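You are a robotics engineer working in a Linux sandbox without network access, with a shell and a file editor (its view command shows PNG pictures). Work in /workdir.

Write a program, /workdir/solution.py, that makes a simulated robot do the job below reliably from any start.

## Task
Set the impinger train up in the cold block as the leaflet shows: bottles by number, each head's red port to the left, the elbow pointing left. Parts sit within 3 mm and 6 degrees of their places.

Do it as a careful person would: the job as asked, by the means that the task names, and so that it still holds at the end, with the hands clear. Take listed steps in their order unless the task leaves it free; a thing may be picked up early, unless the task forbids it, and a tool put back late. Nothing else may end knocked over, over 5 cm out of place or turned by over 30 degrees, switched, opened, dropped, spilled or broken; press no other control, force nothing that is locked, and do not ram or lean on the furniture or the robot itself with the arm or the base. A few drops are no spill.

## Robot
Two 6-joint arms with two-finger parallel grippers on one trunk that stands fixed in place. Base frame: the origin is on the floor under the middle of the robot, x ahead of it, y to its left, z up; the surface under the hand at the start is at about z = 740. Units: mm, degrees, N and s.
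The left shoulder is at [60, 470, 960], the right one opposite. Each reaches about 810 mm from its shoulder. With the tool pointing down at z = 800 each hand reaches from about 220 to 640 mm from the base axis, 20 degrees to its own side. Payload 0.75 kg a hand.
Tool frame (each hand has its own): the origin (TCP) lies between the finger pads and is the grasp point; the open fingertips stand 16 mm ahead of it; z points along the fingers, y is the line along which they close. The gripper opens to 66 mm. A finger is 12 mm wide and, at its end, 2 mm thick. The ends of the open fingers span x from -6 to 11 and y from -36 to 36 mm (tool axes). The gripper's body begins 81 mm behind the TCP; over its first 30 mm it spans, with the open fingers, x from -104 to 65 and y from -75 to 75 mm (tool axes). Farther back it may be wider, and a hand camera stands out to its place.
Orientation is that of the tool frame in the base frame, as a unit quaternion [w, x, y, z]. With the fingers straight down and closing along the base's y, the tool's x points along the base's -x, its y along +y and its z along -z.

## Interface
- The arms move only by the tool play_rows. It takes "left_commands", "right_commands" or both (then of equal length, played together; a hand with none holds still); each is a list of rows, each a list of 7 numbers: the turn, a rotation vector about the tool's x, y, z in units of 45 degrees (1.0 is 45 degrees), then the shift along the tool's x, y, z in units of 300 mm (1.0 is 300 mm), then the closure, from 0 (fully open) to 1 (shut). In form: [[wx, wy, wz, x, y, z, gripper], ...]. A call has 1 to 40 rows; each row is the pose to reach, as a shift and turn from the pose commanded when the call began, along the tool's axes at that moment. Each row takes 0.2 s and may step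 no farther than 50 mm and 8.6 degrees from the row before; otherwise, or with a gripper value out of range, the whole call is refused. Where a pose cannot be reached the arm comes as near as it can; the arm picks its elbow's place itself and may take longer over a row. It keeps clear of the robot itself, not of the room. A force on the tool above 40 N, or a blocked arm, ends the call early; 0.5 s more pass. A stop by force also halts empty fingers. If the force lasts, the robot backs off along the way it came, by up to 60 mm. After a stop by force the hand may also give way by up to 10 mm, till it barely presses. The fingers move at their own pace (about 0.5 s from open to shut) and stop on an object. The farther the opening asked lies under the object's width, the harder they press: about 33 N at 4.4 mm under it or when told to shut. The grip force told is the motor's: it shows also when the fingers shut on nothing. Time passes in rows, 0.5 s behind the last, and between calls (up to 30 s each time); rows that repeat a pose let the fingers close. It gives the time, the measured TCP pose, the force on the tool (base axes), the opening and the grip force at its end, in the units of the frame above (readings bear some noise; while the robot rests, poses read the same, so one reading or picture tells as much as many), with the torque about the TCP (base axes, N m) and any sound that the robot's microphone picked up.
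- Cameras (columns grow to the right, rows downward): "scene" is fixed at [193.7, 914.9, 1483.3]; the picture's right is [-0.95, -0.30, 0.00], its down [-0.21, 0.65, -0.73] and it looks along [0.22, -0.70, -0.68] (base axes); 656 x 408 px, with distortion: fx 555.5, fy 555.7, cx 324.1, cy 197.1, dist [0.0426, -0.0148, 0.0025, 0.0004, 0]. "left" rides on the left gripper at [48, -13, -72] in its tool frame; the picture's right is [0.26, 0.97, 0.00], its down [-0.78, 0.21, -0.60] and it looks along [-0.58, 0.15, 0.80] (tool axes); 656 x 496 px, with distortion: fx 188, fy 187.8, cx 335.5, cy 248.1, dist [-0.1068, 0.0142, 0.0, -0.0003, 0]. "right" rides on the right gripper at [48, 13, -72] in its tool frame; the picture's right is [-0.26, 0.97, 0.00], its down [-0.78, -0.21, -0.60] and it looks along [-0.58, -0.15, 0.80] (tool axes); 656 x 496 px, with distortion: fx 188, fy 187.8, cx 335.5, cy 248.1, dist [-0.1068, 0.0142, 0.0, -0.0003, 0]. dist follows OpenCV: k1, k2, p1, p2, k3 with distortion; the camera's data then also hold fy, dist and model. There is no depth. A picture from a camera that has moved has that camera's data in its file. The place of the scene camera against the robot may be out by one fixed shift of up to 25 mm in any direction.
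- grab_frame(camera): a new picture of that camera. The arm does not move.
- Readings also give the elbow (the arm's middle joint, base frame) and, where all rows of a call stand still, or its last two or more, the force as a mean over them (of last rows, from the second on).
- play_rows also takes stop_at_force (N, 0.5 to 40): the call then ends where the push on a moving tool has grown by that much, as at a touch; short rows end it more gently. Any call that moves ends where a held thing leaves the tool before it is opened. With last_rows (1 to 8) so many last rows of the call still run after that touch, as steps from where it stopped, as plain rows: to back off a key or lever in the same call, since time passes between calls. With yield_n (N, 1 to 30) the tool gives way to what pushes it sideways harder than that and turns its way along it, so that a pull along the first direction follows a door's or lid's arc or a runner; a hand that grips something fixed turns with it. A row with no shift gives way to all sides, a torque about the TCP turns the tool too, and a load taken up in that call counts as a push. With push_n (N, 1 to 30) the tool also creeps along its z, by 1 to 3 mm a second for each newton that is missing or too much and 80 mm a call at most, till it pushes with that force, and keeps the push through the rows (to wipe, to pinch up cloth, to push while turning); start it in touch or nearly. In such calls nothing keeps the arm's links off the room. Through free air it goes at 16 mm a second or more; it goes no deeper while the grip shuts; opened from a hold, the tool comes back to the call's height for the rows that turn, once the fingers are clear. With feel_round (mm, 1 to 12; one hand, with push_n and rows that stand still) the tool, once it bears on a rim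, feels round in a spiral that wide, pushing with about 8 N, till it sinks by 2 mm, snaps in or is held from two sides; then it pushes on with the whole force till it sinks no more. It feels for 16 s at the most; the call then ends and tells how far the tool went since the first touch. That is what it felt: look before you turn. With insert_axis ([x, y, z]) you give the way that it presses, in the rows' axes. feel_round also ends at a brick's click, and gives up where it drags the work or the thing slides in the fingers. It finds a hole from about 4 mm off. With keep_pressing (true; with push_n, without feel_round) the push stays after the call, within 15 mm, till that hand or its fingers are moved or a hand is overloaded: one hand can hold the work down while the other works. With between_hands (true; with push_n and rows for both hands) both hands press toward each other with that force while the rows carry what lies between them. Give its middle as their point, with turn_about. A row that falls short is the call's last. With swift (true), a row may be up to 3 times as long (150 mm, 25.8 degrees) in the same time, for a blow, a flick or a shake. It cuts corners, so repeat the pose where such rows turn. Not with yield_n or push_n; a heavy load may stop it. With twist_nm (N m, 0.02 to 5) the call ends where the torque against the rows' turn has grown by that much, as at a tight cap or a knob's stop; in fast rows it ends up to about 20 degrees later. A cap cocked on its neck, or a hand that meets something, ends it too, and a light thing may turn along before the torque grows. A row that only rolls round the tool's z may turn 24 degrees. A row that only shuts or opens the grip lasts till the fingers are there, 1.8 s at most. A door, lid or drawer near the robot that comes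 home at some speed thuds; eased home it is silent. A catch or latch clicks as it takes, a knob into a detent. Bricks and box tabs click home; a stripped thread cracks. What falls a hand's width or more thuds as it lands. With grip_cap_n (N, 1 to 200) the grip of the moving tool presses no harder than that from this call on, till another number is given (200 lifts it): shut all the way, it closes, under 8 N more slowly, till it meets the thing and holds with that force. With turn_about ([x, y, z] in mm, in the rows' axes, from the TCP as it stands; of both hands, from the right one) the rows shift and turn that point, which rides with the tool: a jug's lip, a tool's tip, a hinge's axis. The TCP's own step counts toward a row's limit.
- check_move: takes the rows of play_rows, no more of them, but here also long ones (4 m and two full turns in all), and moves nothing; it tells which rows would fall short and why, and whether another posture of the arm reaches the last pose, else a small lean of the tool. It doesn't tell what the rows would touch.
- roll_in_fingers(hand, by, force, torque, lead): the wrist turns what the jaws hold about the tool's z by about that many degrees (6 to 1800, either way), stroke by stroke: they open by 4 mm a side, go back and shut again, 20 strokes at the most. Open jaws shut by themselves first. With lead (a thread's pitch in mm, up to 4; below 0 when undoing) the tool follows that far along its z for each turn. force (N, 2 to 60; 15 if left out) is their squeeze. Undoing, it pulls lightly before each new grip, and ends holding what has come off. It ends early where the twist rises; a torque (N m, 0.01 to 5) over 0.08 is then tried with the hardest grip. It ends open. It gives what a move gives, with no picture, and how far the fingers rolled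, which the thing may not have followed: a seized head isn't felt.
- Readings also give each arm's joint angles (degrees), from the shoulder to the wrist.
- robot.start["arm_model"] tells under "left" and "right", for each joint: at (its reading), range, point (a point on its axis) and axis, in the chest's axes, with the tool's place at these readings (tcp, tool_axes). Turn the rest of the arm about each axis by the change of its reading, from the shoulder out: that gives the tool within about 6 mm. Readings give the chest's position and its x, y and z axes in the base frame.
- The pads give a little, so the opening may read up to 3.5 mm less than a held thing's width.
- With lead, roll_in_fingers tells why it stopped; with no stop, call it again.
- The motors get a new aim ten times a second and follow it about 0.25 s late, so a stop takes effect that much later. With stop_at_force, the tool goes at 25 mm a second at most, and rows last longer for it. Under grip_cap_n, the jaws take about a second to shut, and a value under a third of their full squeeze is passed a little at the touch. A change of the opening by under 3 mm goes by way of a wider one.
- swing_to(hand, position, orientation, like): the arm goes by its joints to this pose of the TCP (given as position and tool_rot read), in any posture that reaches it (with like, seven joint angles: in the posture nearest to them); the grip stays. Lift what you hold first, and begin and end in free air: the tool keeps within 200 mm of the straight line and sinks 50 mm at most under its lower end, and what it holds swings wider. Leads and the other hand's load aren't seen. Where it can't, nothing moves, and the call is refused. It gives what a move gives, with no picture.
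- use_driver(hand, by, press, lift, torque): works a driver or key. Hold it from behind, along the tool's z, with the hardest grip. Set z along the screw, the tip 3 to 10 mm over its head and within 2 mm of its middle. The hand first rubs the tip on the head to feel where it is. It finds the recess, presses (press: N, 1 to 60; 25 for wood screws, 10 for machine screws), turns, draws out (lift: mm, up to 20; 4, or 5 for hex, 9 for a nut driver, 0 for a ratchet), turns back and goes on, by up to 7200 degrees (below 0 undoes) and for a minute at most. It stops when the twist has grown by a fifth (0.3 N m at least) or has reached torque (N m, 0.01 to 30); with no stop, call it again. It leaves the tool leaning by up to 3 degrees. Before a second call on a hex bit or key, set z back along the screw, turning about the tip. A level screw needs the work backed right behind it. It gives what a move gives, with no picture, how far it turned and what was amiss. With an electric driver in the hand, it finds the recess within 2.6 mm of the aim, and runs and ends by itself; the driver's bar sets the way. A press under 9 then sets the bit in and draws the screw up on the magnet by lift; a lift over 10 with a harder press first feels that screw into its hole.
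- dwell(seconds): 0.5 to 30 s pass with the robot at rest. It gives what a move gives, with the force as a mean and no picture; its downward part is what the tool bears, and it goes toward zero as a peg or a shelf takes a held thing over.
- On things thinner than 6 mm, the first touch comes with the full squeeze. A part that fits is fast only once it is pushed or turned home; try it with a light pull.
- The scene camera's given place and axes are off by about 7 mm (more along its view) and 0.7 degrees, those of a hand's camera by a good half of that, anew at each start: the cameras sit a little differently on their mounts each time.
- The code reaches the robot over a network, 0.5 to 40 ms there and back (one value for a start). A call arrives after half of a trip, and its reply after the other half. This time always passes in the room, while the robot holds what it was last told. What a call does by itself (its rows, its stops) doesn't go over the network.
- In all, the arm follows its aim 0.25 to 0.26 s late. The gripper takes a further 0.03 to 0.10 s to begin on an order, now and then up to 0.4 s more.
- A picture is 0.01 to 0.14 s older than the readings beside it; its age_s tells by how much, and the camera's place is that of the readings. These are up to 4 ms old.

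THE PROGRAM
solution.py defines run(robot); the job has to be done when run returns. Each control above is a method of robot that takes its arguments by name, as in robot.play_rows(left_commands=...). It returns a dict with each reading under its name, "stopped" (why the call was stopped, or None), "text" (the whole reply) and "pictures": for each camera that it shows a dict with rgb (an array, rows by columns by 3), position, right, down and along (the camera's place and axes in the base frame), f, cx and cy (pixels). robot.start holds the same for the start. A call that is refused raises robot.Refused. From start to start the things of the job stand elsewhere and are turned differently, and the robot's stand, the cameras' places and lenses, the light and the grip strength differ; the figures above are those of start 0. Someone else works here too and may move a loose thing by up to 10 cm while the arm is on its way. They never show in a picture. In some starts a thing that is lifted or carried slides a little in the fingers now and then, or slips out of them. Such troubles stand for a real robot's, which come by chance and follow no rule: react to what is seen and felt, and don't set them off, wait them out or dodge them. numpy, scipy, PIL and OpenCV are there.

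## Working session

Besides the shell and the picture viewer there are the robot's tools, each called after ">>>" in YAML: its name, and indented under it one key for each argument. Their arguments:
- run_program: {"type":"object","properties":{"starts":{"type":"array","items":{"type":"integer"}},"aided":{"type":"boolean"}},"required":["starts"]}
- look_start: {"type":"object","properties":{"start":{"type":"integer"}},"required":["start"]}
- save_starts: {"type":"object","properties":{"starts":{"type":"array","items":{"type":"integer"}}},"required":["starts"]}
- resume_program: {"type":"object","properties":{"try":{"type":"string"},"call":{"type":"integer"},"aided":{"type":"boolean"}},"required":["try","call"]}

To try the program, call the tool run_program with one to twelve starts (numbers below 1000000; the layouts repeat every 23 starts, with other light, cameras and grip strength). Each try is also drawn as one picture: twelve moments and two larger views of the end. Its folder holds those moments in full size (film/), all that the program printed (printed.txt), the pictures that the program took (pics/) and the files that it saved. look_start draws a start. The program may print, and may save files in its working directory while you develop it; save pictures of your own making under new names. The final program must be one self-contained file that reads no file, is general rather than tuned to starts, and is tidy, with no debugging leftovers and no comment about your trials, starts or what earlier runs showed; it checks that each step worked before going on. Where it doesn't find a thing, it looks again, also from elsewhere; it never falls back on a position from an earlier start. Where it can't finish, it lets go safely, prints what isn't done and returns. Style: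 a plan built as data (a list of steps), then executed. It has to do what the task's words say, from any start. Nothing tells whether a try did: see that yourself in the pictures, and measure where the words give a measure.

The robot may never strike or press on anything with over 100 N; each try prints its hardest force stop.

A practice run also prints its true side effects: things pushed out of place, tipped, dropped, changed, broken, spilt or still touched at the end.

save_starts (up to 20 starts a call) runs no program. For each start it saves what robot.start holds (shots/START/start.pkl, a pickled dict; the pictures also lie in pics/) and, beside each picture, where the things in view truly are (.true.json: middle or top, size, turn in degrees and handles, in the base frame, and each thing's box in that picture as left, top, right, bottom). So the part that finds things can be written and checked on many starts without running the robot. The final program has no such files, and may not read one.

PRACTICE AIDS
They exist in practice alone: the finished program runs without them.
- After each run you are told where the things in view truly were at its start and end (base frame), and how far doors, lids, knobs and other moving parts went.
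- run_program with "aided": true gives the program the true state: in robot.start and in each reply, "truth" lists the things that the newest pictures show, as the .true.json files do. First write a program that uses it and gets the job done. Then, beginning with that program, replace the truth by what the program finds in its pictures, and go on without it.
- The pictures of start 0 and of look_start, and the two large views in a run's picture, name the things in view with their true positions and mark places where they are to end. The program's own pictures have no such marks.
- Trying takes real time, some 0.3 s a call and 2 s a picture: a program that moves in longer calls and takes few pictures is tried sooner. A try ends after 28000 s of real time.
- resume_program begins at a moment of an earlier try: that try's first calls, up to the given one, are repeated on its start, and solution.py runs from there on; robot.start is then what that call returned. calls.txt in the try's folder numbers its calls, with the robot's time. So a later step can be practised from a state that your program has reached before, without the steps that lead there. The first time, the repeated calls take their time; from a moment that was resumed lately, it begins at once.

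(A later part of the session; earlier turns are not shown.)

```bash
cd /workdir && ls && wc -l src/*.py && cat src/s1_geom.py
```

```text
a1.py
a10.py
a2.py
a3.py
a4.py
a5.py
a6.py
a7.py
a8.py
a9.py
b1.py
b2.py
b3.py
b4.py
b5.py
b6.py
ba.py
base.py
build.py
c1.py
cam.py
dims.py
dv.py
e2.py
e3.py
lib.py
mount.pkl
pics
runs
scenes
shots
shots007.pkl
solution.py
src
start0
tr.py
v
views007.pkl
vis0.py
   26 src/dev_rec.py
   13 src/dev_survey.py
  163 src/s1_geom.py
  183 src/s2_shapes.py
  239 src/s3_vision.py
  135 src/s4_models.py
  149 src/s5_belief.py
  158 src/s6_arms.py
  153 src/s7_search.py
  129 src/s8_eyes.py
 1348 total
"""Sets the impinger train up in the cold block.

The hand cameras find every part and calibrate both arms against the parts' outlines. Each step
of the plan picks one part, passes it between the hands where reach or its resting pose needs
that, sets it in its place and checks it in a picture. Units: mm, degrees, N.
"""
import functools
import itertools
from dataclasses import dataclass

import cv2
import numpy as np
from scipy.spatial import ConvexHull
from scipy.spatial.transform import Rotation

cv2.setNumThreads(1)
norm = np.linalg.norm
RAD = np.pi / 180
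TABLE = 740.0


class Trouble(Exception):
    """Something did not go as planned; the step may be tried anew."""


# ---------------------------------------------------------------- rigid motions

def shift(x=0.0, y=0.0, z=0.0):
    pose = np.eye(4)
    pose[:3, 3] = x, y, z
    return pose


def spin(axis, angle):
    """Turn about the x, y or z axis (0, 1, 2); takes one angle or an array of them."""
    angle = np.asarray(angle, float) * RAD
    pose = np.zeros(angle.shape + (4, 4))
    i, j = (axis + 1) % 3, (axis + 2) % 3
    pose[..., axis, axis] = pose[..., 3, 3] = 1
    pose[..., i, i] = pose[..., j, j] = np.cos(angle)
    pose[..., j, i] = np.sin(angle)
    pose[..., i, j] = -np.sin(angle)
    return pose


def pose_of(twist):
    """Pose from a shift and a rotation vector."""
    pose = shift(*twist[:3])
    pose[:3, :3] = cv2.Rodrigues(np.asarray(twist[3:6], float) * RAD)[0]
    return pose


def poses_of(twists):
    poses = np.tile(np.eye(4), (len(twists), 1, 1))
    poses[:, :3, :3], poses[:, :3, 3] = Rotation.from_rotvec(twists[:, 3:], degrees=True).as_matrix(), twists[:, :3]
    return poses


def twist_of(pose):
    return np.r_[pose[:3, 3], Rotation.from_matrix(pose[:3, :3]).as_rotvec(degrees=True)]


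def inverse(pose):
    out = np.zeros_like(pose)
    out[..., :3, :3] = np.swapaxes(pose[..., :3, :3], -1, -2)
    out[..., :3, 3:] = -out[..., :3, :3] @ pose[..., :3, 3:]
    out[..., 3, 3] = 1
    return out


def moved(pose, points):
    """Points under a pose, or under each of a stack of poses."""
    if pose.ndim == 2:
        return points @ pose[:3, :3].T + pose[:3, 3]
    return points @ np.swapaxes(pose[..., :3, :3], -1, -2) + pose[..., None, :3, 3]


def adjoint(pose):
    """Carries a small twist from a pose's own axes into those of its parent."""
    turn, (x, y, z) = pose[:3, :3], pose[:3, 3]
    out = np.zeros((6, 6))
    out[:3, :3] = out[3:, 3:] = turn
    out[:3, 3:] = np.array([[0, -z, y], [z, 0, -x], [-y, x, 0]]) @ turn * RAD
    return out


def unit(v):
    return v / (norm(v, axis=-1, keepdims=True) + 1e-12)


def angle_between(a, b):
    return np.degrees(np.arccos(np.clip((unit(a) * unit(b)).sum(-1), -1, 1)))


def frame_along(axis):
    """A rotation whose z is the given axis."""
    z = unit(np.asarray(axis, float))
    x = unit(np.cross((0, 1, 0) if abs(z[1]) < 0.9 else (0, 0, 1), z))
    return np.c_[x, np.cross(z, x), z]


# ---------------------------------------------------------------- the arms' kinematics

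HANDS = ("left", "right")
OTHER = {"left": "right", "right": "left"}
SIDE = {"left": 1, "right": -1}
SHOULDER = {hand: np.array([60.0, 470.0 * SIDE[hand], 960.0]) for hand in HANDS}
JOINT_AXES = (2, 1, 1, 2, 1, 2)
LINKS = (shift(), shift(), shift(59.55, 0, 300), shift(z=200), shift(z=100), shift(z=70))
WRIST_TO_TCP = 199.75
JOINT_LOW = np.array([-100.0, -104, 2, -175, 0, -175])
JOINT_HIGH = np.array([100.0, 70, 178, 175, 126, 175])
POINTING_DOWN = spin(1, 180)


def joint_signs(hand):
    return np.array([-SIDE[hand] if axis == 2 else 1 for axis in JOINT_AXES])


def link_frames(hand, q):
    """The six joints' frames and the tool's, for one posture or a stack of them."""
    angles = np.asarray(q) * joint_signs(hand)
    frames, pose = [], shift(*SHOULDER[hand])
    for j, axis in enumerate(JOINT_AXES):
        pose = pose @ LINKS[j] @ spin(axis, angles[..., j])
        frames.append(pose)
    return frames + [pose @ shift(z=WRIST_TO_TCP - 70)]


def tool_pose(hand, q):
    return link_frames(hand, q)[-1]


def jacobian(hand, q, point):
    """Shift of a point riding with the tool, and the tool's turn, per degree of each joint."""
    frames = link_frames(hand, q)
    axes = np.array([f[:3, a] for f, a in zip(frames, JOINT_AXES)]) * joint_signs(hand)[:, None]
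    levers = point - np.array([f[:3, 3] for f in frames[:6]])
    return np.c_[np.cross(axes, levers) * RAD, axes].T


def posture(hand, pose):
    """Joint angles (elbow up) for one tool pose or a stack of them; NaN where out of reach."""
    wrist = pose[..., :3, 3] - WRIST_TO_TCP * pose[..., :3, 2] - SHOULDER[hand]
    upper, crank = np.hypot(59.55, 300), np.arctan2(59.55, 300)
    heading = np.degrees(np.arctan2(wrist[..., 1], wrist[..., 0]))
    with np.errstate(invalid="ignore"):
        bend = np.arccos(((wrist ** 2).sum(-1) - upper ** 2 - 300 ** 2) / (600 * upper))
    lean = np.arctan2(np.hypot(wrist[..., 0], wrist[..., 1]), wrist[..., 2])
    shoulder = np.degrees(lean - np.arctan2(300 * np.sin(bend), upper + 300 * np.cos(bend)) - crank)
    elbow = np.degrees(bend + crank)
    m = spin(1, -shoulder - elbow) @ spin(2, -heading) @ pose
    wrist_angles = np.degrees([np.arctan2(m[..., 1, 2], m[..., 0, 2]),
                               np.arccos(np.clip(m[..., 2, 2], -1, 1)),
                               np.arctan2(m[..., 2, 1], -m[..., 2, 0])])
    return np.stack([heading, shoulder, elbow, *wrist_angles], -1) * joint_signs(hand)


def joint_room(q):
    """Degrees left to the nearest joint limit, a stretched elbow or a straight wrist."""
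    spare = np.array([0, 0, 22, 0, 8, 0])
    room = np.minimum(q - JOINT_LOW - spare, JOINT_HIGH - q).min(-1)
    return np.where(np.isnan(room), -99.0, room)
```

```bash
cd /workdir && cat src/s2_shapes.py src/s3_vision.py
```

```text
# ---------------------------------------------------------------- shapes

# GREY may look like anything; PLAIN is known so roughly that no outline is sought next to it.
GREY, BLACK, WHITE, PALE, PLAIN, RED, ORANGE, YELLOW, GREEN, CYAN, BLUE, PURPLE = COLOURS = range(12)


def rod(a, b, radius, colour, form="solid"):
    """A cylinder. Its form is solid, or bend if its ends don't show."""
    return np.array(a, float), np.array(b, float), radius, colour, form


def upright(z0, z1, radius, colour, x=0.0, y=0.0):
    return rod((x, y, z0), (x, y, z1), radius, colour)


def pipe(path, radius, colour):
    return [rod(a, b, radius, colour, "bend") for a, b in zip(path, path[1:])]


def arc(x, z, radius, start, end):
    return [(x + radius * np.cos(a), 0, z + radius * np.sin(a))
            for a in np.linspace(start * RAD, end * RAD, 5)]


def box(xs, ys, zs, colour):
    return np.array(list(itertools.product(xs, ys, zs)), float), colour


def hull_faces_and_edges(corners):
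    """Planes of a convex body, and its edges as (end, end, plane, plane)."""
    hull = ConvexHull(corners)
    planes, face = np.unique(np.round(hull.equations, 5), axis=0, return_inverse=True)
    face, edges = face.ravel(), []
    for i, (triangle, neighbours) in enumerate(zip(hull.simplices, hull.neighbors)):
        for k, j in enumerate(neighbours):
            if face[i] < face[j]:
                edges.append((*corners[np.delete(triangle, k)], planes[face[i]], planes[face[j]]))
    return planes, edges


class Shape:
    """A rigid union of coloured rods and convex hulls."""

    def __init__(self, rods=(), hulls=(), spacing=2.0):
        self.rods, self.hulls, self.spacing = list(rods), list(hulls), spacing
        self.start = np.array([r[0] for r in rods]).reshape(-1, 3)
        span = np.array([r[1] - r[0] for r in rods]).reshape(-1, 3)
        self.axis, self.length = unit(span), norm(span, axis=1)
        self.radius = np.array([r[2] for r in rods], float)
        self.colour = np.array([r[3] for r in rods] + [h[1] for h in hulls])
        self.bodies = [hull_faces_and_edges(corners) for corners, _ in hulls]
        most = max([len(planes) for planes, _ in self.bodies], default=1)
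        self.planes = np.array([np.resize(p, (most, 4)) for p, _ in self.bodies]).reshape(-1, most, 4)
        reach = self.radius[:, None] * np.sqrt(np.maximum(1 - self.axis ** 2, 0))
        extremes = np.vstack([self.start + k * span + s * reach for k in (0, 1) for s in (-1, 1)]
                             + [corners for corners, _ in hulls])
        self.low, self.high = extremes.min(0), extremes.max(0)
        self.middle, self.size = (self.low + self.high) / 2, norm(self.high - self.low) / 2
        self._prepare_outline()
        self._skins = {}

    def _prepare_outline(self):
        """Points and tangents on rims and edges, and the stations along each rod's flanks."""
        points, tangents, flanks = [np.zeros((0, 3))], [np.zeros((0, 3))], []
        for i, (a, b, radius, colour, form) in enumerate(self.rods):
            if colour == PLAIN:
                continue
            count = int(self.length[i] / self.spacing + 0.6)
            flanks += [(i, (k + 0.5) / count, side) for k in range(count) for side in (-1, 1)]
            if form != "bend":
                count = max(12, int(2 * np.pi * radius / self.spacing))
                turn = np.arange(count) * 2 * np.pi / count
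                ring = np.c_[np.cos(turn), np.sin(turn), 0 * turn] @ frame_along(b - a).T
                points += [a + radius * ring, b + radius * ring]
                tangents += [np.cross(self.axis[i], ring)] * 2
        for (_, edges), (_, colour) in zip(self.bodies, self.hulls):
            for a, b, _, _ in edges if colour != PLAIN else ():
                count = max(1, int(norm(b - a) / self.spacing))
                points.append(a + np.outer((np.arange(count) + 0.5) / count, b - a))
                tangents.append(np.tile(unit(b - a), (count, 1)))
        self.edge_points, self.edge_tangents = np.vstack(points), np.vstack(tangents)
        self.flanks = np.array(flanks).reshape(-1, 3)

    def outline(self, eye):
        """Points and tangents of all lines that may show as an outline from the eye."""
        i, along, side = self.flanks[:, 0].astype(int), self.flanks[:, 1:2], self.flanks[:, 2:]
        axis, radius = self.axis[i], self.radius[i, None]
        centre = self.start[i] + axis * self.length[i, None] * along
        toward = eye - centre
        toward -= axis * (toward * axis).sum(1, keepdims=True)
        cos = radius / np.maximum(norm(toward, axis=1, keepdims=True), radius)
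        toward = unit(toward)
        limb = centre + radius * (cos * toward + side * np.sqrt(1 - cos ** 2) * np.cross(axis, toward))
        return np.vstack([self.edge_points, limb]), np.vstack([self.edge_tangents, axis])

    def cast(self, eye, rays):
        """Distance along each unit ray to the first opaque surface, and that surface's colour."""
        depths = []
        with np.errstate(all="ignore"):
            if self.rods:
                offset = eye - self.start
                height, climb = (offset * self.axis).sum(1), rays @ self.axis.T
                a, b = 1 - climb ** 2, rays @ offset.T - climb * height
                root = np.sqrt(b * b - a * ((offset ** 2).sum(1) - height ** 2 - self.radius ** 2))
                wall_in, wall_out = (-b - root) / a, (-b + root) / a
                ends = -height / climb, (self.length - height) / climb
                end_in, end_out = np.minimum(*ends), np.maximum(*ends)
                near = np.maximum(wall_in, end_in)
                hit = (near < np.minimum(wall_out, end_out)) & (near > 0)
                depths.append(np.where(hit, near, np.inf))
            if self.hulls:
                flat = self.planes.reshape(-1, 4)
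                slope = (rays @ flat[:, :3].T).reshape(len(rays), *self.planes.shape[:2])
                cut = -(self.planes[..., :3] @ eye + self.planes[..., 3]) / slope
                near = np.where(slope < 0, cut, -np.inf).max(2)
                far = np.where(slope >= 0, cut, np.inf).min(2)
                depths.append(np.where((near < far) & (near > 0), near, np.inf))
        depths = np.hstack(depths)
        return depths.min(1), self.colour[depths.argmin(1)]

    def distances(self, points):
        """Signed distance of each point from each rod and hull (a lower bound near corners)."""
        out = []
        if self.rods:
            height = points @ self.axis.T - (self.start * self.axis).sum(1)
            square = (points ** 2).sum(1)[:, None] - 2 * points @ self.start.T + (self.start ** 2).sum(1)
            radial = np.sqrt(np.maximum(square - height ** 2, 0)) - self.radius
            axial = np.abs(height - self.length / 2) - self.length / 2
            out.append(np.where((radial > 0) & (axial > 0), np.hypot(radial, axial),
                                np.maximum(radial, axial)))
        if self.hulls:
            flat = self.planes.reshape(-1, 4)
            heights = points @ flat[:, :3].T + flat[:, 3]
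            out.append(heights.reshape(len(points), *self.planes.shape[:2]).max(2))
        return np.hstack(out)

    def distance(self, points):
        return self.distances(points).min(1)

    def skin(self, spacing):
        """Points on the outer surface about that far apart, with their normals and colours."""
        if spacing not in self._skins:
            patches = [self._rod_skin(r, spacing) for r in self.rods]
            patches += [self._hull_skin(h[0], *b, spacing) for h, b in zip(self.hulls, self.bodies)]
            points, normals = (np.vstack(part) for part in zip(*patches))
            colours = np.repeat(self.colour, [len(p) for p, _ in patches])
            outer = self.distance(points + 0.3 * normals) > 0.1
            self._skins[spacing] = points[outer], normals[outer], colours[outer]
        return self._skins[spacing]

    @staticmethod
    def _rod_skin(cylinder, spacing):
        a, b, radius, _, form = cylinder
        axes = frame_along(b - a)

        def ring(r):
            turn = np.linspace(0, 2 * np.pi, max(6, int(2 * np.pi * r / spacing) + 1), endpoint=False)
            return np.c_[np.cos(turn), np.sin(turn), 0 * turn] @ axes.T

        stations = np.linspace(a, b, int(norm(b - a) / spacing) + 2)
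        points = [centre + radius * ring(radius) for centre in stations]
        normals = [ring(radius)] * len(stations)
        for r in np.arange(radius - spacing / 2, 0, -spacing) if form == "solid" else ():
            points += [a + r * ring(r), b + r * ring(r)]
            normals += [0 * ring(r) - axes[:, 2], 0 * ring(r) + axes[:, 2]]
        return np.vstack(points), np.vstack(normals)

    @staticmethod
    def _hull_skin(corners, planes, edges, spacing):
        points, normals = [], []
        for a, b, first, second in edges:
            points.append(np.linspace(a, b, int(norm(b - a) / spacing) + 2))
            normals.append(0 * points[-1] + unit(first[:3] + second[:3]))
        for plane in planes:
            axes = frame_along(plane[:3])
            flat = corners @ axes
            u, v = (np.arange(lo + spacing / 2, hi, spacing) for lo, hi in zip(flat.min(0)[:2], flat.max(0)))
            grid = np.array([(x, y, -plane[3]) for x in u for y in v]).reshape(-1, 3) @ axes.T
            points.append(grid[(grid @ planes[:, :3].T + planes[:, 3]).max(1, initial=-1) < 0.05])
            normals.append(0 * points[-1] + plane[:3])
        return np.vstack(points), np.vstack(normals)


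# ---------------------------------------------------------------- pictures

# Hue (degrees), its tolerance and the least saturation of each paint, once the table is grey.
PAINTS = {RED: (0, 14, 0.35), ORANGE: (26, 8, 0.45), YELLOW: (43, 11, 0.4), GREEN: (135, 30, 0.25),
          CYAN: (198, 10, 0.25), BLUE: (220, 12, 0.3), PURPLE: (275, 25, 0.25)}
# Brightness of the unpainted surfaces against the table's.
SHADES = {GREY: 1.0, BLACK: 0.3, WHITE: 1.6, PALE: 1.35, PLAIN: 1.0}


def _palette():
    hues = np.float32([[[PAINTS[c][0], 1, 1] if c in PAINTS else [0, 0, 0] for c in COLOURS]])
    rgb = cv2.cvtColor(hues, cv2.COLOR_HSV2RGB)[0]
    limits = np.array([PAINTS.get(c, (0, 0, 0)) for c in COLOURS], np.float32)
    return rgb - rgb.mean(1, keepdims=True), np.array([SHADES.get(c, 1.0) for c in COLOURS]), limits


CHROMA, SHADE, PAINT_LIMITS = _palette()


def could_be(hsv, colour):
    """Whether pixels may show the given colours; lenient, for use close to an edge."""
    hue, saturation, value = hsv[..., 0], hsv[..., 1], hsv[..., 2]
    centre, tolerance, least = np.moveaxis(PAINT_LIMITS[colour], -1, 0)
    paint = (np.abs((hue - centre + 180) % 360 - 180) < 1.5 * tolerance) & (saturation > 0.7 * least)
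    return np.where(colour >= RED, paint & (value > 0.15),
                    np.where(colour == BLACK, value < 0.7,
                             (colour == GREY) | ((saturation < 0.35) & (value > 0.7))))


def sample(image, uv):
    """Interpolated pixels at an array of picture coordinates."""
    flat = uv.reshape(-1, 2).astype(np.float32)
    grid = np.resize(flat, (len(flat) // 512 + 1, 512, 2))
    out = cv2.remap(image, grid, None, cv2.INTER_LINEAR, borderMode=cv2.BORDER_REPLICATE)
    return out.reshape(-1, *image.shape[2:])[:len(flat)].reshape(*uv.shape[:-1], *image.shape[2:])


class View:
    """One picture, with the camera's pose and the robot's parts that may hide things in it."""

    def __init__(self, picture, pose):
        self.rgb, self.pose = np.asarray(picture["rgb"]), pose
        self.focal = np.array([picture["f"], picture.get("fy", picture["f"])], float)
        self.centre = np.array([picture["cx"], picture["cy"]], float)
        self.dist = np.array(picture.get("dist", np.zeros(5)), float)
        self.grey = np.full(3, 120.0, np.float32)
        self.robot_parts = []
        self._labels = None

    @property
    def eye(self):
        return self.pose[:3, 3]

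    def project(self, points):
        """Picture coordinates of points in the base frame, and whether they lie in the picture."""
        local = (points - self.eye) @ self.pose[:3, :3]
        depth = np.maximum(local[..., 2], 1e-3)
        x, y = local[..., 0] / depth, local[..., 1] / depth
        k1, k2, p1, p2, k3 = self.dist
        r = np.minimum(x * x + y * y, 9.0)
        gain = 1 + r * (k1 + r * (k2 + r * k3))
        uv = np.stack([x * gain + 2 * p1 * x * y + p2 * (r + 2 * x * x),
                       y * gain + p1 * (r + 2 * y * y) + 2 * p2 * x * y], -1) * self.focal + self.centre
        height, width = self.rgb.shape[:2]
        inside = (uv[..., 0] > 3) & (uv[..., 0] < width - 4) & (uv[..., 1] > 3) & (uv[..., 1] < height - 4)
        return uv, inside & (depth > 15) & (r < 5)

    def rays(self, uv):
        matrix = np.array([[self.focal[0], 0, self.centre[0]], [0, self.focal[1], self.centre[1]], [0, 0, 1]])
        flat = cv2.undistortPointsIter(np.asarray(uv, float).reshape(-1, 1, 2), matrix, self.dist, None, None,
                                       (cv2.TERM_CRITERIA_COUNT, 20, 0)).reshape(-1, 2)
        return unit(np.c_[flat, np.ones(len(flat))]) @ self.pose[:3, :3].T

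    def colours(self, uv):
        """Colours at picture coordinates, scaled so that the table is (1, 1, 1)."""
        return sample(self.rgb, uv).astype(np.float32) / self.grey

    def balance(self):
        """Takes the table's colour from the picture, if it shows enough of the table."""
        grid = np.stack(np.meshgrid(np.arange(290, 780, 15.0), np.arange(-600, 600, 15.0), [TABLE]), -1)
        uv, inside = self.project(grid.reshape(-1, 3))
        pixels = sample(self.rgb, uv[inside]).astype(np.float32).reshape(-1, 3)
        pixels = pixels[(pixels.min(1) > 0.7 * pixels.max(1)) & (pixels.max(1) > 55)]
        if len(pixels) < 150:
            return False
        level = pixels.mean(1)
        self.grey = np.median(pixels[np.abs(level / np.median(level) - 1) < 0.15], axis=0)
        return True

    @property
    def labels(self):
        """The colour class of every pixel."""
        if self._labels is None:
            smooth = cv2.GaussianBlur(self.rgb, (0, 0), 0.6).astype(np.float32) / self.grey
            hue, saturation, value = cv2.split(cv2.cvtColor(smooth, cv2.COLOR_RGB2HSV))
            labels = np.where(value < 0.55, BLACK, np.where(value > 1.22, WHITE, GREY)).astype(np.uint8)
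            for colour, (centre, tolerance, least) in PAINTS.items():
                near = np.abs((hue - centre + 180) % 360 - 180) <= tolerance
                labels[near & (saturation > least) & (saturation * value > 0.14)] = colour
            self._labels = labels
        return self._labels

    def cast(self, bodies, rays):
        """Depth, colour and index of the first of the (shape, pose) bodies along each ray."""
        depth, colour, which = np.full(len(rays), np.inf), np.full(len(rays), GREY), np.full(len(rays), -1)
        for i, (shape, pose) in enumerate(bodies):
            toward = moved(pose, shape.middle) - self.eye
            square = toward @ toward - shape.size ** 2
            near = np.flatnonzero(rays @ toward > np.sqrt(square)) if square > 0 else np.arange(len(rays))
            if len(near):
                d, c = shape.cast(moved(inverse(pose), self.eye), rays[near] @ pose[:3, :3])
                first = d < depth[near]
                near = near[first]
                depth[near], colour[near], which[near] = d[first], c[first], i
        return depth, colour, which


# ---------------------------------------------------------------- fitting a shape's outline

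class Outline:
    """The points of a shape where a view should show an edge, with the colours on either side."""
    STEP = 0.5

    def __init__(self, view, shape, pose, others):
        self.view = view
        points, tangents = shape.outline(moved(inverse(pose), view.eye))
        world, along = moved(pose, points), tangents @ pose[:3, :3].T
        sight = unit(world - view.eye)
        keep = np.flatnonzero(view.project(world)[1] & (np.abs((sight * along).sum(1)) < 0.97))
        reach = norm(world[keep] - view.eye, axis=1)
        across = unit(np.cross(sight[keep], along[keep])) / view.focal[0]
        rays = unit(np.vstack([sight[keep] + k * across for k in (-0.3, 0.3, -1.6, 1.6)]))
        cast = view.cast([(shape, pose)] + others + view.robot_parts, rays)
        depth, colour, which = (part.reshape(4, -1) for part in cast)
        own = (which[:2] == 0) & (np.abs(depth[:2] - reach) < 2 + 0.03 * reach)
        good = own.any(0) & (depth.min(0) > reach - 8 - 0.05 * reach) & (colour[0] != colour[1])
        good &= (colour[:2] == colour[2:]).all(0) & (colour != PLAIN).all(0)
        keep, self.across = keep[good], across[good] @ pose[:3, :3] * view.focal[0]
        self.points, self.tangents = points[keep], tangents[keep]
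        self.before, self.after = colour[0, good], colour[1, good]
        painted = (self.before >= RED) | (self.after >= RED)
        painted &= ~((which[:2] == 0) & (colour[:2] == BLACK)).any(0)[good]
        self.say = np.where(painted, 1.0, 0.25)
        brighter = np.sign(SHADE[self.after] - SHADE[self.before])[:, None] * np.full(3, 0.4)
        self.contrast = np.where(painted[:, None], unit(CHROMA[self.after] - CHROMA[self.before]), brighter)

    def linearise(self, pose):
        """Picture places and normals of the points, and their travel (px) per twist of the shape."""
        stack = self.points + np.vstack([np.zeros(3), 0.1 * np.eye(3)])[:, None]
        uv = self.view.project(moved(pose, stack))[0]
        gradient = np.moveaxis(uv[1:] - uv[0], 0, 2) / 0.1
        tangent = np.einsum("nij,nj->ni", gradient, self.tangents)
        normal = unit(np.c_[tangent[:, 1], -tangent[:, 0]])
        pull = np.einsum("ni,nij->nj", normal, gradient)
        sign = np.sign((pull * self.across).sum(1))[:, None]
        return uv[0], normal * sign, np.c_[pull, np.cross(self.points, pull) * RAD] * sign

    def responses(self, uv, normal, reach):
        """Strength of the expected edge at offsets along each normal; and which points are hidden."""
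        offsets = np.arange(-reach - 2.5, reach + 2.51, self.STEP)
        rgb = self.view.colours(uv[:, None] + offsets[:, None] * normal[:, None])
        hsv = cv2.cvtColor(rgb, cv2.COLOR_RGB2HSV)
        signal = np.einsum("nkc,nc->nk", rgb, self.contrast)
        slope = signal[:, 6:-4] - signal[:, 4:-6] + signal[:, 7:-3] - signal[:, 3:-7]
        fits = could_be(hsv[:, 2:-8], self.before[:, None]) & could_be(hsv[:, 8:-2], self.after[:, None])
        middle = len(offsets) // 2
        dark = (hsv[..., 2] < 0.5) & (hsv[..., 1] < 0.35)
        hidden = dark[:, middle - 5:middle + 6].all(1)
        return offsets[5:-5], np.maximum(slope, 0), fits, hidden

    def measure(self, pose, reach):
        """Offsets (px) of the edges found, their travel matrix, and which points found one."""
        uv, normal, travel = self.linearise(pose)
        offsets, slope, fits, hidden = self.responses(uv, normal, reach + 1.5)
        peaks = fits & (np.abs(offsets) <= reach) & (slope >= np.roll(slope, 1, 1)) & (slope >= np.roll(slope, -1, 1))
        best = np.argmax(np.sqrt(slope) * peaks * np.exp(-0.5 * (offsets / reach) ** 2), 1)
        rows = np.arange(len(best))
        strength = slope[rows, best] * peaks[rows, best]
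        around = np.clip(best[:, None] + np.arange(-3, 4), 0, len(offsets) - 1)
        weight = np.maximum(slope[rows[:, None], around] - 0.5 * strength[:, None], 0)
        found = (weight * offsets[around]).sum(1) / (weight.sum(1) + 1e-9)
        return found, travel, np.clip((strength - 0.04) / 0.15, 0, 1), hidden


@dataclass
class Fit:
    pose: np.ndarray
    information: np.ndarray    # of the edges alone, on the twist in the shape's axes
    pull: np.ndarray           # the edges' gradient at the fitted pose
    support: float             # share of the expected outline that shows
    count: int                 # outline points that found their edge
    expected: int              # those that should have


EDGE_NOISE = 0.6


def best_nearby(outlines, pose, spread):
    """Of many poses drawn around the given one, the twist whose outline meets the most edges."""
    draws = np.random.default_rng(0).normal(size=(600, 6)) * np.linspace(0, 1.4, 600)[:, None]
    twists = draws @ np.linalg.cholesky(spread).T
    score = -0.004 * (draws ** 2).sum(1) * sum(len(o.points) for o in outlines)
    for outline in outlines:
        uv, normal, travel = outline.linearise(pose)
        moves = travel @ twists.T
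        reach = min(np.ceil(np.abs(moves).max()), 24)
        _, slope, fits, _ = outline.responses(uv, normal, reach)
        merit = cv2.GaussianBlur((np.minimum(slope / 0.25, 1) * fits).astype(np.float32), (9, 1), 0)
        columns = np.clip(np.round((moves + reach) / Outline.STEP).astype(int), 0, merit.shape[1] - 1)
        score += np.take_along_axis(merit, columns, 1).sum(0)
    return twists[np.argmax(score)]


def fit_shape(views, shape, guess, spread, others):
    """The pose near the guess (covariance: spread) at which the shape's outline best fits the views."""
    pose, prior, fit = guess, np.linalg.inv(spread), None
    for stage, reaches in enumerate(((), (4, 3), (2.5, 2, 1.5))):
        if stage != 1 or norm(twist_of(inverse(guess) @ pose)) > 1.5:
            outlines = [o for o in (Outline(v, shape, pose, others) for v in views) if len(o.points) >= 6]
        if not outlines:
            return None
        if stage == 0:
            pose = pose @ pose_of(best_nearby(outlines, pose, spread))
        for reach in reaches:
            found, travel, trust, hidden = map(np.concatenate, zip(*(o.measure(pose, reach) for o in outlines)))
            step, drift = np.zeros(6), twist_of(inverse(guess) @ pose)
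            for _ in range(3):
                miss = found - travel @ step
                weight = trust / (1 + (miss / (0.3 * reach)) ** 2) / EDGE_NOISE ** 2
                information = travel.T @ (travel * weight[:, None])
                step = np.linalg.solve(information + prior, travel.T @ (weight * found) - prior @ drift)
            pose, miss = pose @ pose_of(step), found - travel @ step
            met = (trust > 0.15) & (np.abs(miss) < 1)
            say = np.concatenate([o.say for o in outlines]) * ~hidden
            fit = Fit(pose, information, travel.T @ (weight * miss), met @ say / (say.sum() + 1e-9),
                      met.sum(), (~hidden).sum())
    return fit
```

```bash
cd /workdir && cat src/s4_models.py src/s5_belief.py
```

```text
# ---------------------------------------------------------------- the parts and the hands

X, Y, Z = np.eye(3)
WELLS = [((i - 1.5) * 70, -22.0) for i in range(4)]
SLOTS = [(-70.0, 34.0), (70.0, 34.0)]
BLOCK_FLOOR, BLOCK_TOP = 9.0, 47.0
BOTTLE_HEIGHT, CAP_HEIGHT, PORT_HEIGHT, PORT_X, STEM_LENGTH = 100.0, 14.0, 12.0, 12.0, 82.0
RACK_TOP = 93.0
UPRIGHT, ON_SIDE = np.eye(4), spin(0, 90)
LOW = (6, 13, 21, 30, 40, 50)


@dataclass
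class Hold:
    """A spot to pinch: a round one across its axis from any side, a flat one along its axis."""
    point: tuple
    axis: np.ndarray
    width: float
    depth: float = 6.0         # tool z at which the point comes to lie
    round: bool = True
    flaw: float = 0.0          # how much worse it is than the best spot for setting the part in


@dataclass(eq=False)
class Kind:
    name: str
    shape: Shape
    key: int                   # the colour by which it is sought
    heights: tuple             # at which that colour is sought above the table
    count: int = 1
    rests: tuple = (UPRIGHT,)
    holds: tuple = ()
    turns: tuple = (0,)        # turns about z that leave it the same
    way_in: tuple = ()         # stations (x, z) above its seat; it engages just below the last


def bottle(name, colour):
    shape = Shape([upright(0, BOTTLE_HEIGHT, 21.17, GREY), upright(59, 81, 21.2, colour)])
    holds = [Hold((0, 0, z), Z, 42, 3, flaw=flaw) for z, flaw in ((86, 0), (68, 0.3), (42, 9))]
    return Kind(name, shape, colour, (25, 40, 55, 65, 75), 1, (UPRIGHT, ON_SIDE), holds, range(0, 360, 15), [(0, 60), (0, 43)])


def bevelled(half, bevel):
    boxes = [box(*[(-h, h) for h in np.array(half) - bevel * (1 - axis)], GREY)[0] for axis in (X, Y, Z)]
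    return np.vstack(boxes) + half[2] * Z


def socket(x, colour):
    return upright(0, 18.8, 7.7, colour, x)


BLOCK = Kind("cold block", Shape(
    [upright(5, BLOCK_TOP, 24.8, WHITE, *well) for well in WELLS],
    [box((-150, 150), (-60, 60), (3.8, 9.3), BLUE), box((-150, 150), (-60, 13.5), (3.8, 44.7), BLUE),
     box((-145, 145), (-60.8, -59), (9, 42), PLAIN)]
    + [box((x - 55.5, x + 55.5), (y - 15.4, y + 15.4), (5, 45.4), BLUE) for x, y in SLOTS], 4.0), BLUE, (40,))
RACK = Kind("rack", Shape(hulls=[
    box((-148, 148), (-30, 30), (RACK_TOP - 1, RACK_TOP - 0.5), PALE),
    box((-148, 148), (-30, 30), (RACK_TOP - 5, RACK_TOP - 1), GREY), box((-148, 148), (-30, 30), (0, 6), PLAIN)]
    + [box((143 * s, 148 * s), (-30, 30), (0, RACK_TOP - 1), GREY) for s in (-1, 1)], spacing=5.0),
    WHITE, (RACK_TOP,))
BOARD = Kind("peg board", Shape(hulls=[
    box((-160, 160), (-45, 45), (7.5, 8), PALE), box((-160, 160), (-45, 45), (0, 7.5), GREY)], spacing=5.0),
    WHITE, (8,))
BOTTLES = [bottle(f"bottle {i + 1}", colour) for i, colour in enumerate((RED, YELLOW, GREEN, PURPLE))]
ICE_PACK = Kind(
    "ice pack", Shape(hulls=[(bevelled((50, 9.9, 37.5), 1.7), CYAN)], spacing=3.0), CYAN, (12, 38, 50), 2,
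    (UPRIGHT, ON_SIDE, spin(1, 90)),
    [Hold((x, 0, z), Y, 20, 2, False, abs(x) / 40 + 9 * (z < 50)) for x in (-34, -17, 0, 17, 34) for z in (35, 58)],
    (0, 180), [(0, 60), (0, 42)])
HEAD = Kind(
    "head", Shape([upright(0, CAP_HEIGHT, 21.8, WHITE), upright(-10.2, 0, 17.3, WHITE),
                   upright(-STEM_LENGTH + 1, -10, 2.9, WHITE, -9.2)]
                  + [upright(CAP_HEIGHT, CAP_HEIGHT + PORT_HEIGHT, 4.1, colour, x)
                     for x, colour in ((-PORT_X, RED), (PORT_X, BLUE))], spacing=1.5),
    RED, LOW + (RACK_TOP + 20,), 4, (UPRIGHT, *(spin(1, 79) @ spin(2, np.arange(0, 360, 30)))),
    [Hold((0, 0, 10), Z, 44, 10), Hold((-9.2, 0, -28), Z, 6, 9, flaw=9)]
    + [Hold((x, 0, 23), Z, 8.2, 10.5, flaw=2) for x in (-PORT_X, PORT_X)],
    way_in=[(5, 100), (5, 88), (3, 32), (0, 16)])
BRIDGE = Kind(
    "bridge", Shape([socket(x, YELLOW) for x in (-23, 23)] + pipe(
        [(23, 0, 18.8)] + arc(12.1, 30.7, 10.9, 0, 90) + arc(-12.1, 30.7, 10.9, 90, 180) + [(-23, 0, 18.8)],
        5.75, YELLOW), spacing=1.5), YELLOW, LOW, 3, (UPRIGHT, ON_SIDE),
    [Hold((0, 0, 41.6), X, 11.5)] + [Hold((x, 0, 41.6), Y, 11.5, 8, False, 0.5) for x in (-9, 9)]
    + [Hold((x, 0, 36), Y, 11.5, 8, False, 2) for x in (-21, 21)]
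    + [Hold((x, 0, 11), Z, 15.3, 9, flaw=2.5) for x in (-23, 23)],
    (0, 180), [(0, 34), (0, 16)])
ELBOW = Kind(
    "elbow", Shape([socket(0, RED), rod((-5.5, 0, 31.8), (-11.7, 0, 31.8), 5.25, RED),
                    rod((-6.4, 0, 31.8), (-26.4, 0, 31.8), 3.35, RED)]
                   + pipe([(0, 0, 18.8)] + arc(-6.4, 25.4, 6.4, 0, 90), 5.25, RED), spacing=1.5),
    RED, LOW, 1, (UPRIGHT, ON_SIDE, spin(0, -90)),
    [Hold((0, 0, 12), Z, 15.3, 9), Hold((-2.5, 0, 30), Y, 10.5, 9, False, 0.2),
     Hold((-20, 0, 31.8), X, 6.7, 9, flaw=3)],
    way_in=[(0, 34), (0, 16)])
DRYER = Kind(
    "drying tube", Shape([upright(0, 22.1, 8, BLUE), upright(22.1, 61.8, 10.9, ORANGE),
                          upright(61.8, 66.5, 11.3, BLUE), upright(66.5, 79.2, 3.45, BLUE)], spacing=1.5),
    ORANGE, LOW, 1, (UPRIGHT, ON_SIDE),
    [Hold((0, 0, 33), Z, 22, 6), Hold((0, 0, 54), Z, 22, 6, flaw=0.2), Hold((0, 0, 11), Z, 16, 9, flaw=1)],
    range(0, 360, 15), [(0, 34), (0, 16)])
PARTS = BOTTLES + [ICE_PACK, DRYER, ELBOW, BRIDGE, HEAD]

OPENING = 66.0
PAD_X = 3.0


def wedge(sections, side, opening, colour):
    """A piece of one finger from cross-sections (z, xs, ys), with y counted from the pad."""
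    return np.array([(x, side * (y + opening / 2), z) for z, xs, ys in sections for x in xs for y in ys]), colour


@functools.lru_cache(maxsize=8)
def finger_looks(opening):
    """The fingers as their own camera sees them."""
    tip = (13.9, (-0.9, 9.0), (-0.4, 1.1)), (-16, (-10.5, 15.1), (2.1, 14.5))
    shank = (-12, (-10, 15), (1.3, 14)), (-40, (-19, 21), (3, 30)), (-66, (-24, 26), (3, 34))
    return Shape(hulls=[wedge(piece, side, opening, colour) for side in (-1, 1)
                        for piece, colour in ((tip, BLACK), (shank, PLAIN))], spacing=1.5)


def hand_bulk(hand, opening):
    """The room that a hand takes up: first its fingers, then its body."""
    return _hand_bulk(hand, round(opening))


@functools.lru_cache(maxsize=None)
def _hand_bulk(hand, opening):
    finger = (15.5, (-2.5, 8.5), (0, 2)), (-48, (-23, 25), (0, 28)), (-71, (-24, 26), (0, 28))
    camera_y = -13 * SIDE[hand]
    body = (((-26, 26), (-79, 79), (-104, -68)), ((20, 69), (camera_y - 17, camera_y + 17), (-98, -66)),
            ((-127, -20), (-34, 34), (-135, -80)), ((-49, 30), (-39, 39), (-235, -100)))
    return Shape(hulls=[wedge(finger, side, opening, PLAIN) for side in (-1, 1)] + [box(*b, PLAIN) for b in body])


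# ---------------------------------------------------------------- what is known, and how well

CAMERA_MOUNT = {"left": pose_of([48.33, -12.79, -72.33, -31.2, -23.98, 72.39]),
                "right": pose_of([48.33, 12.79, -72.33, -25.72, -33.39, 100.82])}
JOINT_PLAY = np.array([0.06, 0.12, 0.12, 0.2, 0.2, 0.2])


def variances(mm, degrees):
    """Covariance of a twist from its standard deviations, each one number or three."""
    return np.diag(np.r_[np.broadcast_to(mm, 3), np.broadcast_to(degrees, 3)] ** 2.0)


class Thing:
    """A rigid thing; its pose is in the base frame or, while a hand holds it, in that tool's."""

    def __init__(self, kind, pose):
        self.kind, self.pose, self.holder, self.slots = kind, pose, None, None


class Belief:
    """A Kalman filter over both arms' joint errors, their cameras' mounts and all things' poses."""
    OFFSET, PLAY, MOUNT, BASE, ARM_SIZE = np.arange(6), np.arange(6, 12), np.arange(12, 18), np.arange(18, 21), 21
    ARM_PRIOR = np.r_[np.full(6, 1.8), JOINT_PLAY, 3, 3, 5, np.full(3, 0.35), np.full(3, 1.2)] ** 2

    def __init__(self):
        self.errors = {hand: np.zeros(self.ARM_SIZE) for hand in HANDS}
        self.first = {hand: i * self.ARM_SIZE for i, hand in enumerate(HANDS)}
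        self.reading = {hand: None for hand in HANDS}
        self.things = []
        self.cov = np.diag(np.tile(self.ARM_PRIOR, 2))

    # ---- arms

    def arm_moved(self, hand, reading):
        """Takes new joint readings; the joints' play is forgotten as they turn."""
        if self.reading[hand] is not None:
            keep = np.exp(-np.abs(reading - self.reading[hand]) / 30)
            slots = self.first[hand] + self.PLAY
            self.errors[hand][self.PLAY] *= keep
            self.cov[slots] *= keep[:, None]
            self.cov[:, slots] *= keep
            self.cov[slots, slots] += JOINT_PLAY ** 2 * (1 - keep ** 2)
        self.reading[hand] = reading

    def joint_error(self, hand):
        return self.errors[hand][self.OFFSET] + self.errors[hand][self.PLAY]

    def joints(self, hand):
        return self.reading[hand] + self.joint_error(hand)

    def tool(self, hand, q=None):
        return shift(*self.errors[hand][self.BASE]) @ tool_pose(hand, self.joints(hand) if q is None else q)

    def posture(self, hand, pose):
        return posture(hand, shift(*-self.errors[hand][self.BASE]) @ pose)

    def mount(self, hand):
        return CAMERA_MOUNT[hand] @ pose_of(self.errors[hand][self.MOUNT])

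    def camera(self, hand):
        return self.tool(hand) @ self.mount(hand)

    def _tool_slope(self, hand):
        """The tool's twist about the base's origin per unit of every unknown."""
        slope, first = np.zeros((6, len(self.cov))), self.first[hand]
        slope[:, first + self.OFFSET] = slope[:, first + self.PLAY] = jacobian(hand, self.joints(hand), np.zeros(3))
        slope[:3, first + self.BASE] = np.eye(3)
        return slope

    def _camera_slope(self, hand):
        slope = self._tool_slope(hand)
        slope[:, self.first[hand] + self.MOUNT] = adjoint(self.camera(hand))
        return slope

    # ---- things

    def place(self, thing):
        return self.tool(thing.holder) @ thing.pose if thing.holder else thing.pose

    def slope(self, thing, camera=None):
        """The thing's twist in its own axes, against the base or a camera, per unit of every unknown."""
        outer = self._tool_slope(thing.holder) if thing.holder else np.zeros((6, len(self.cov)))
        if camera:
            outer -= self._camera_slope(camera)
        slope = adjoint(inverse(self.place(thing))) @ outer
        if thing.slots is not None:
            slope[:, thing.slots] += np.eye(6)
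        return slope

    def spread(self, thing, camera=None):
        slope = self.slope(thing, camera)
        return slope @ self.cov @ slope.T

    def add(self, thing, spread):
        thing.slots = len(self.cov) + np.arange(6)
        self.cov = np.pad(self.cov, (0, 6))
        self.things.append(thing)
        self.loosen(thing, spread)

    def remove(self, thing):
        self.cov = np.delete(np.delete(self.cov, thing.slots, 0), thing.slots, 1)
        self.things.remove(thing)
        for other in self.things:
            other.slots = other.slots - 6 * (other.slots[0] > thing.slots[0])
        thing.slots = None

    def loosen(self, thing, spread):
        self.cov[np.ix_(thing.slots, thing.slots)] += spread

    def hand_to(self, thing, holder):
        """The thing goes into a hand, or out of it, at the place where it is."""
        place, slope = self.place(thing), self.slope(thing)
        if holder:
            slope -= adjoint(inverse(place)) @ self._tool_slope(holder)
        change = np.eye(len(self.cov))
        change[thing.slots] = slope
        self.cov = change @ self.cov @ change.T
        thing.holder, thing.pose = holder, inverse(self.tool(holder)) @ place if holder else place

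    # ---- learning

    def learn(self, slope, information, evidence):
        """Takes in a measurement of slope @ unknowns, given in information form."""
        cross = self.cov @ slope.T
        damping = np.linalg.inv(np.eye(len(slope)) + information @ slope @ cross)
        change = cross @ damping @ evidence
        self.cov -= cross @ damping @ information @ cross.T
        self.cov = (self.cov + self.cov.T) / 2
        for hand in HANDS:
            self.errors[hand] += change[self.first[hand]:][:self.ARM_SIZE]
        for thing in self.things:
            thing.pose = thing.pose @ pose_of(change[thing.slots])

    def assume(self, thing, pose, spread, base=None):
        """Takes in that the thing has about this pose, in the base frame or on another thing."""
        slope = self.slope(thing)
        if base:
            pose = self.place(base) @ pose
            slope -= adjoint(inverse(self.place(thing)) @ self.place(base)) @ self.slope(base)
        information = np.linalg.inv(spread)
        self.learn(slope, information, information @ twist_of(inverse(self.place(thing)) @ pose))

    def see(self, thing, hand, fit, floor):
        """Takes in a fit from that hand's camera, trusting it no better than floor."""
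        evidence = fit.information @ twist_of(inverse(self.place(thing)) @ fit.pose) + fit.pull
        soften = np.linalg.inv(np.eye(6) + fit.information @ floor)
        self.learn(self.slope(thing, hand), soften @ fit.information, soften @ evidence)
```

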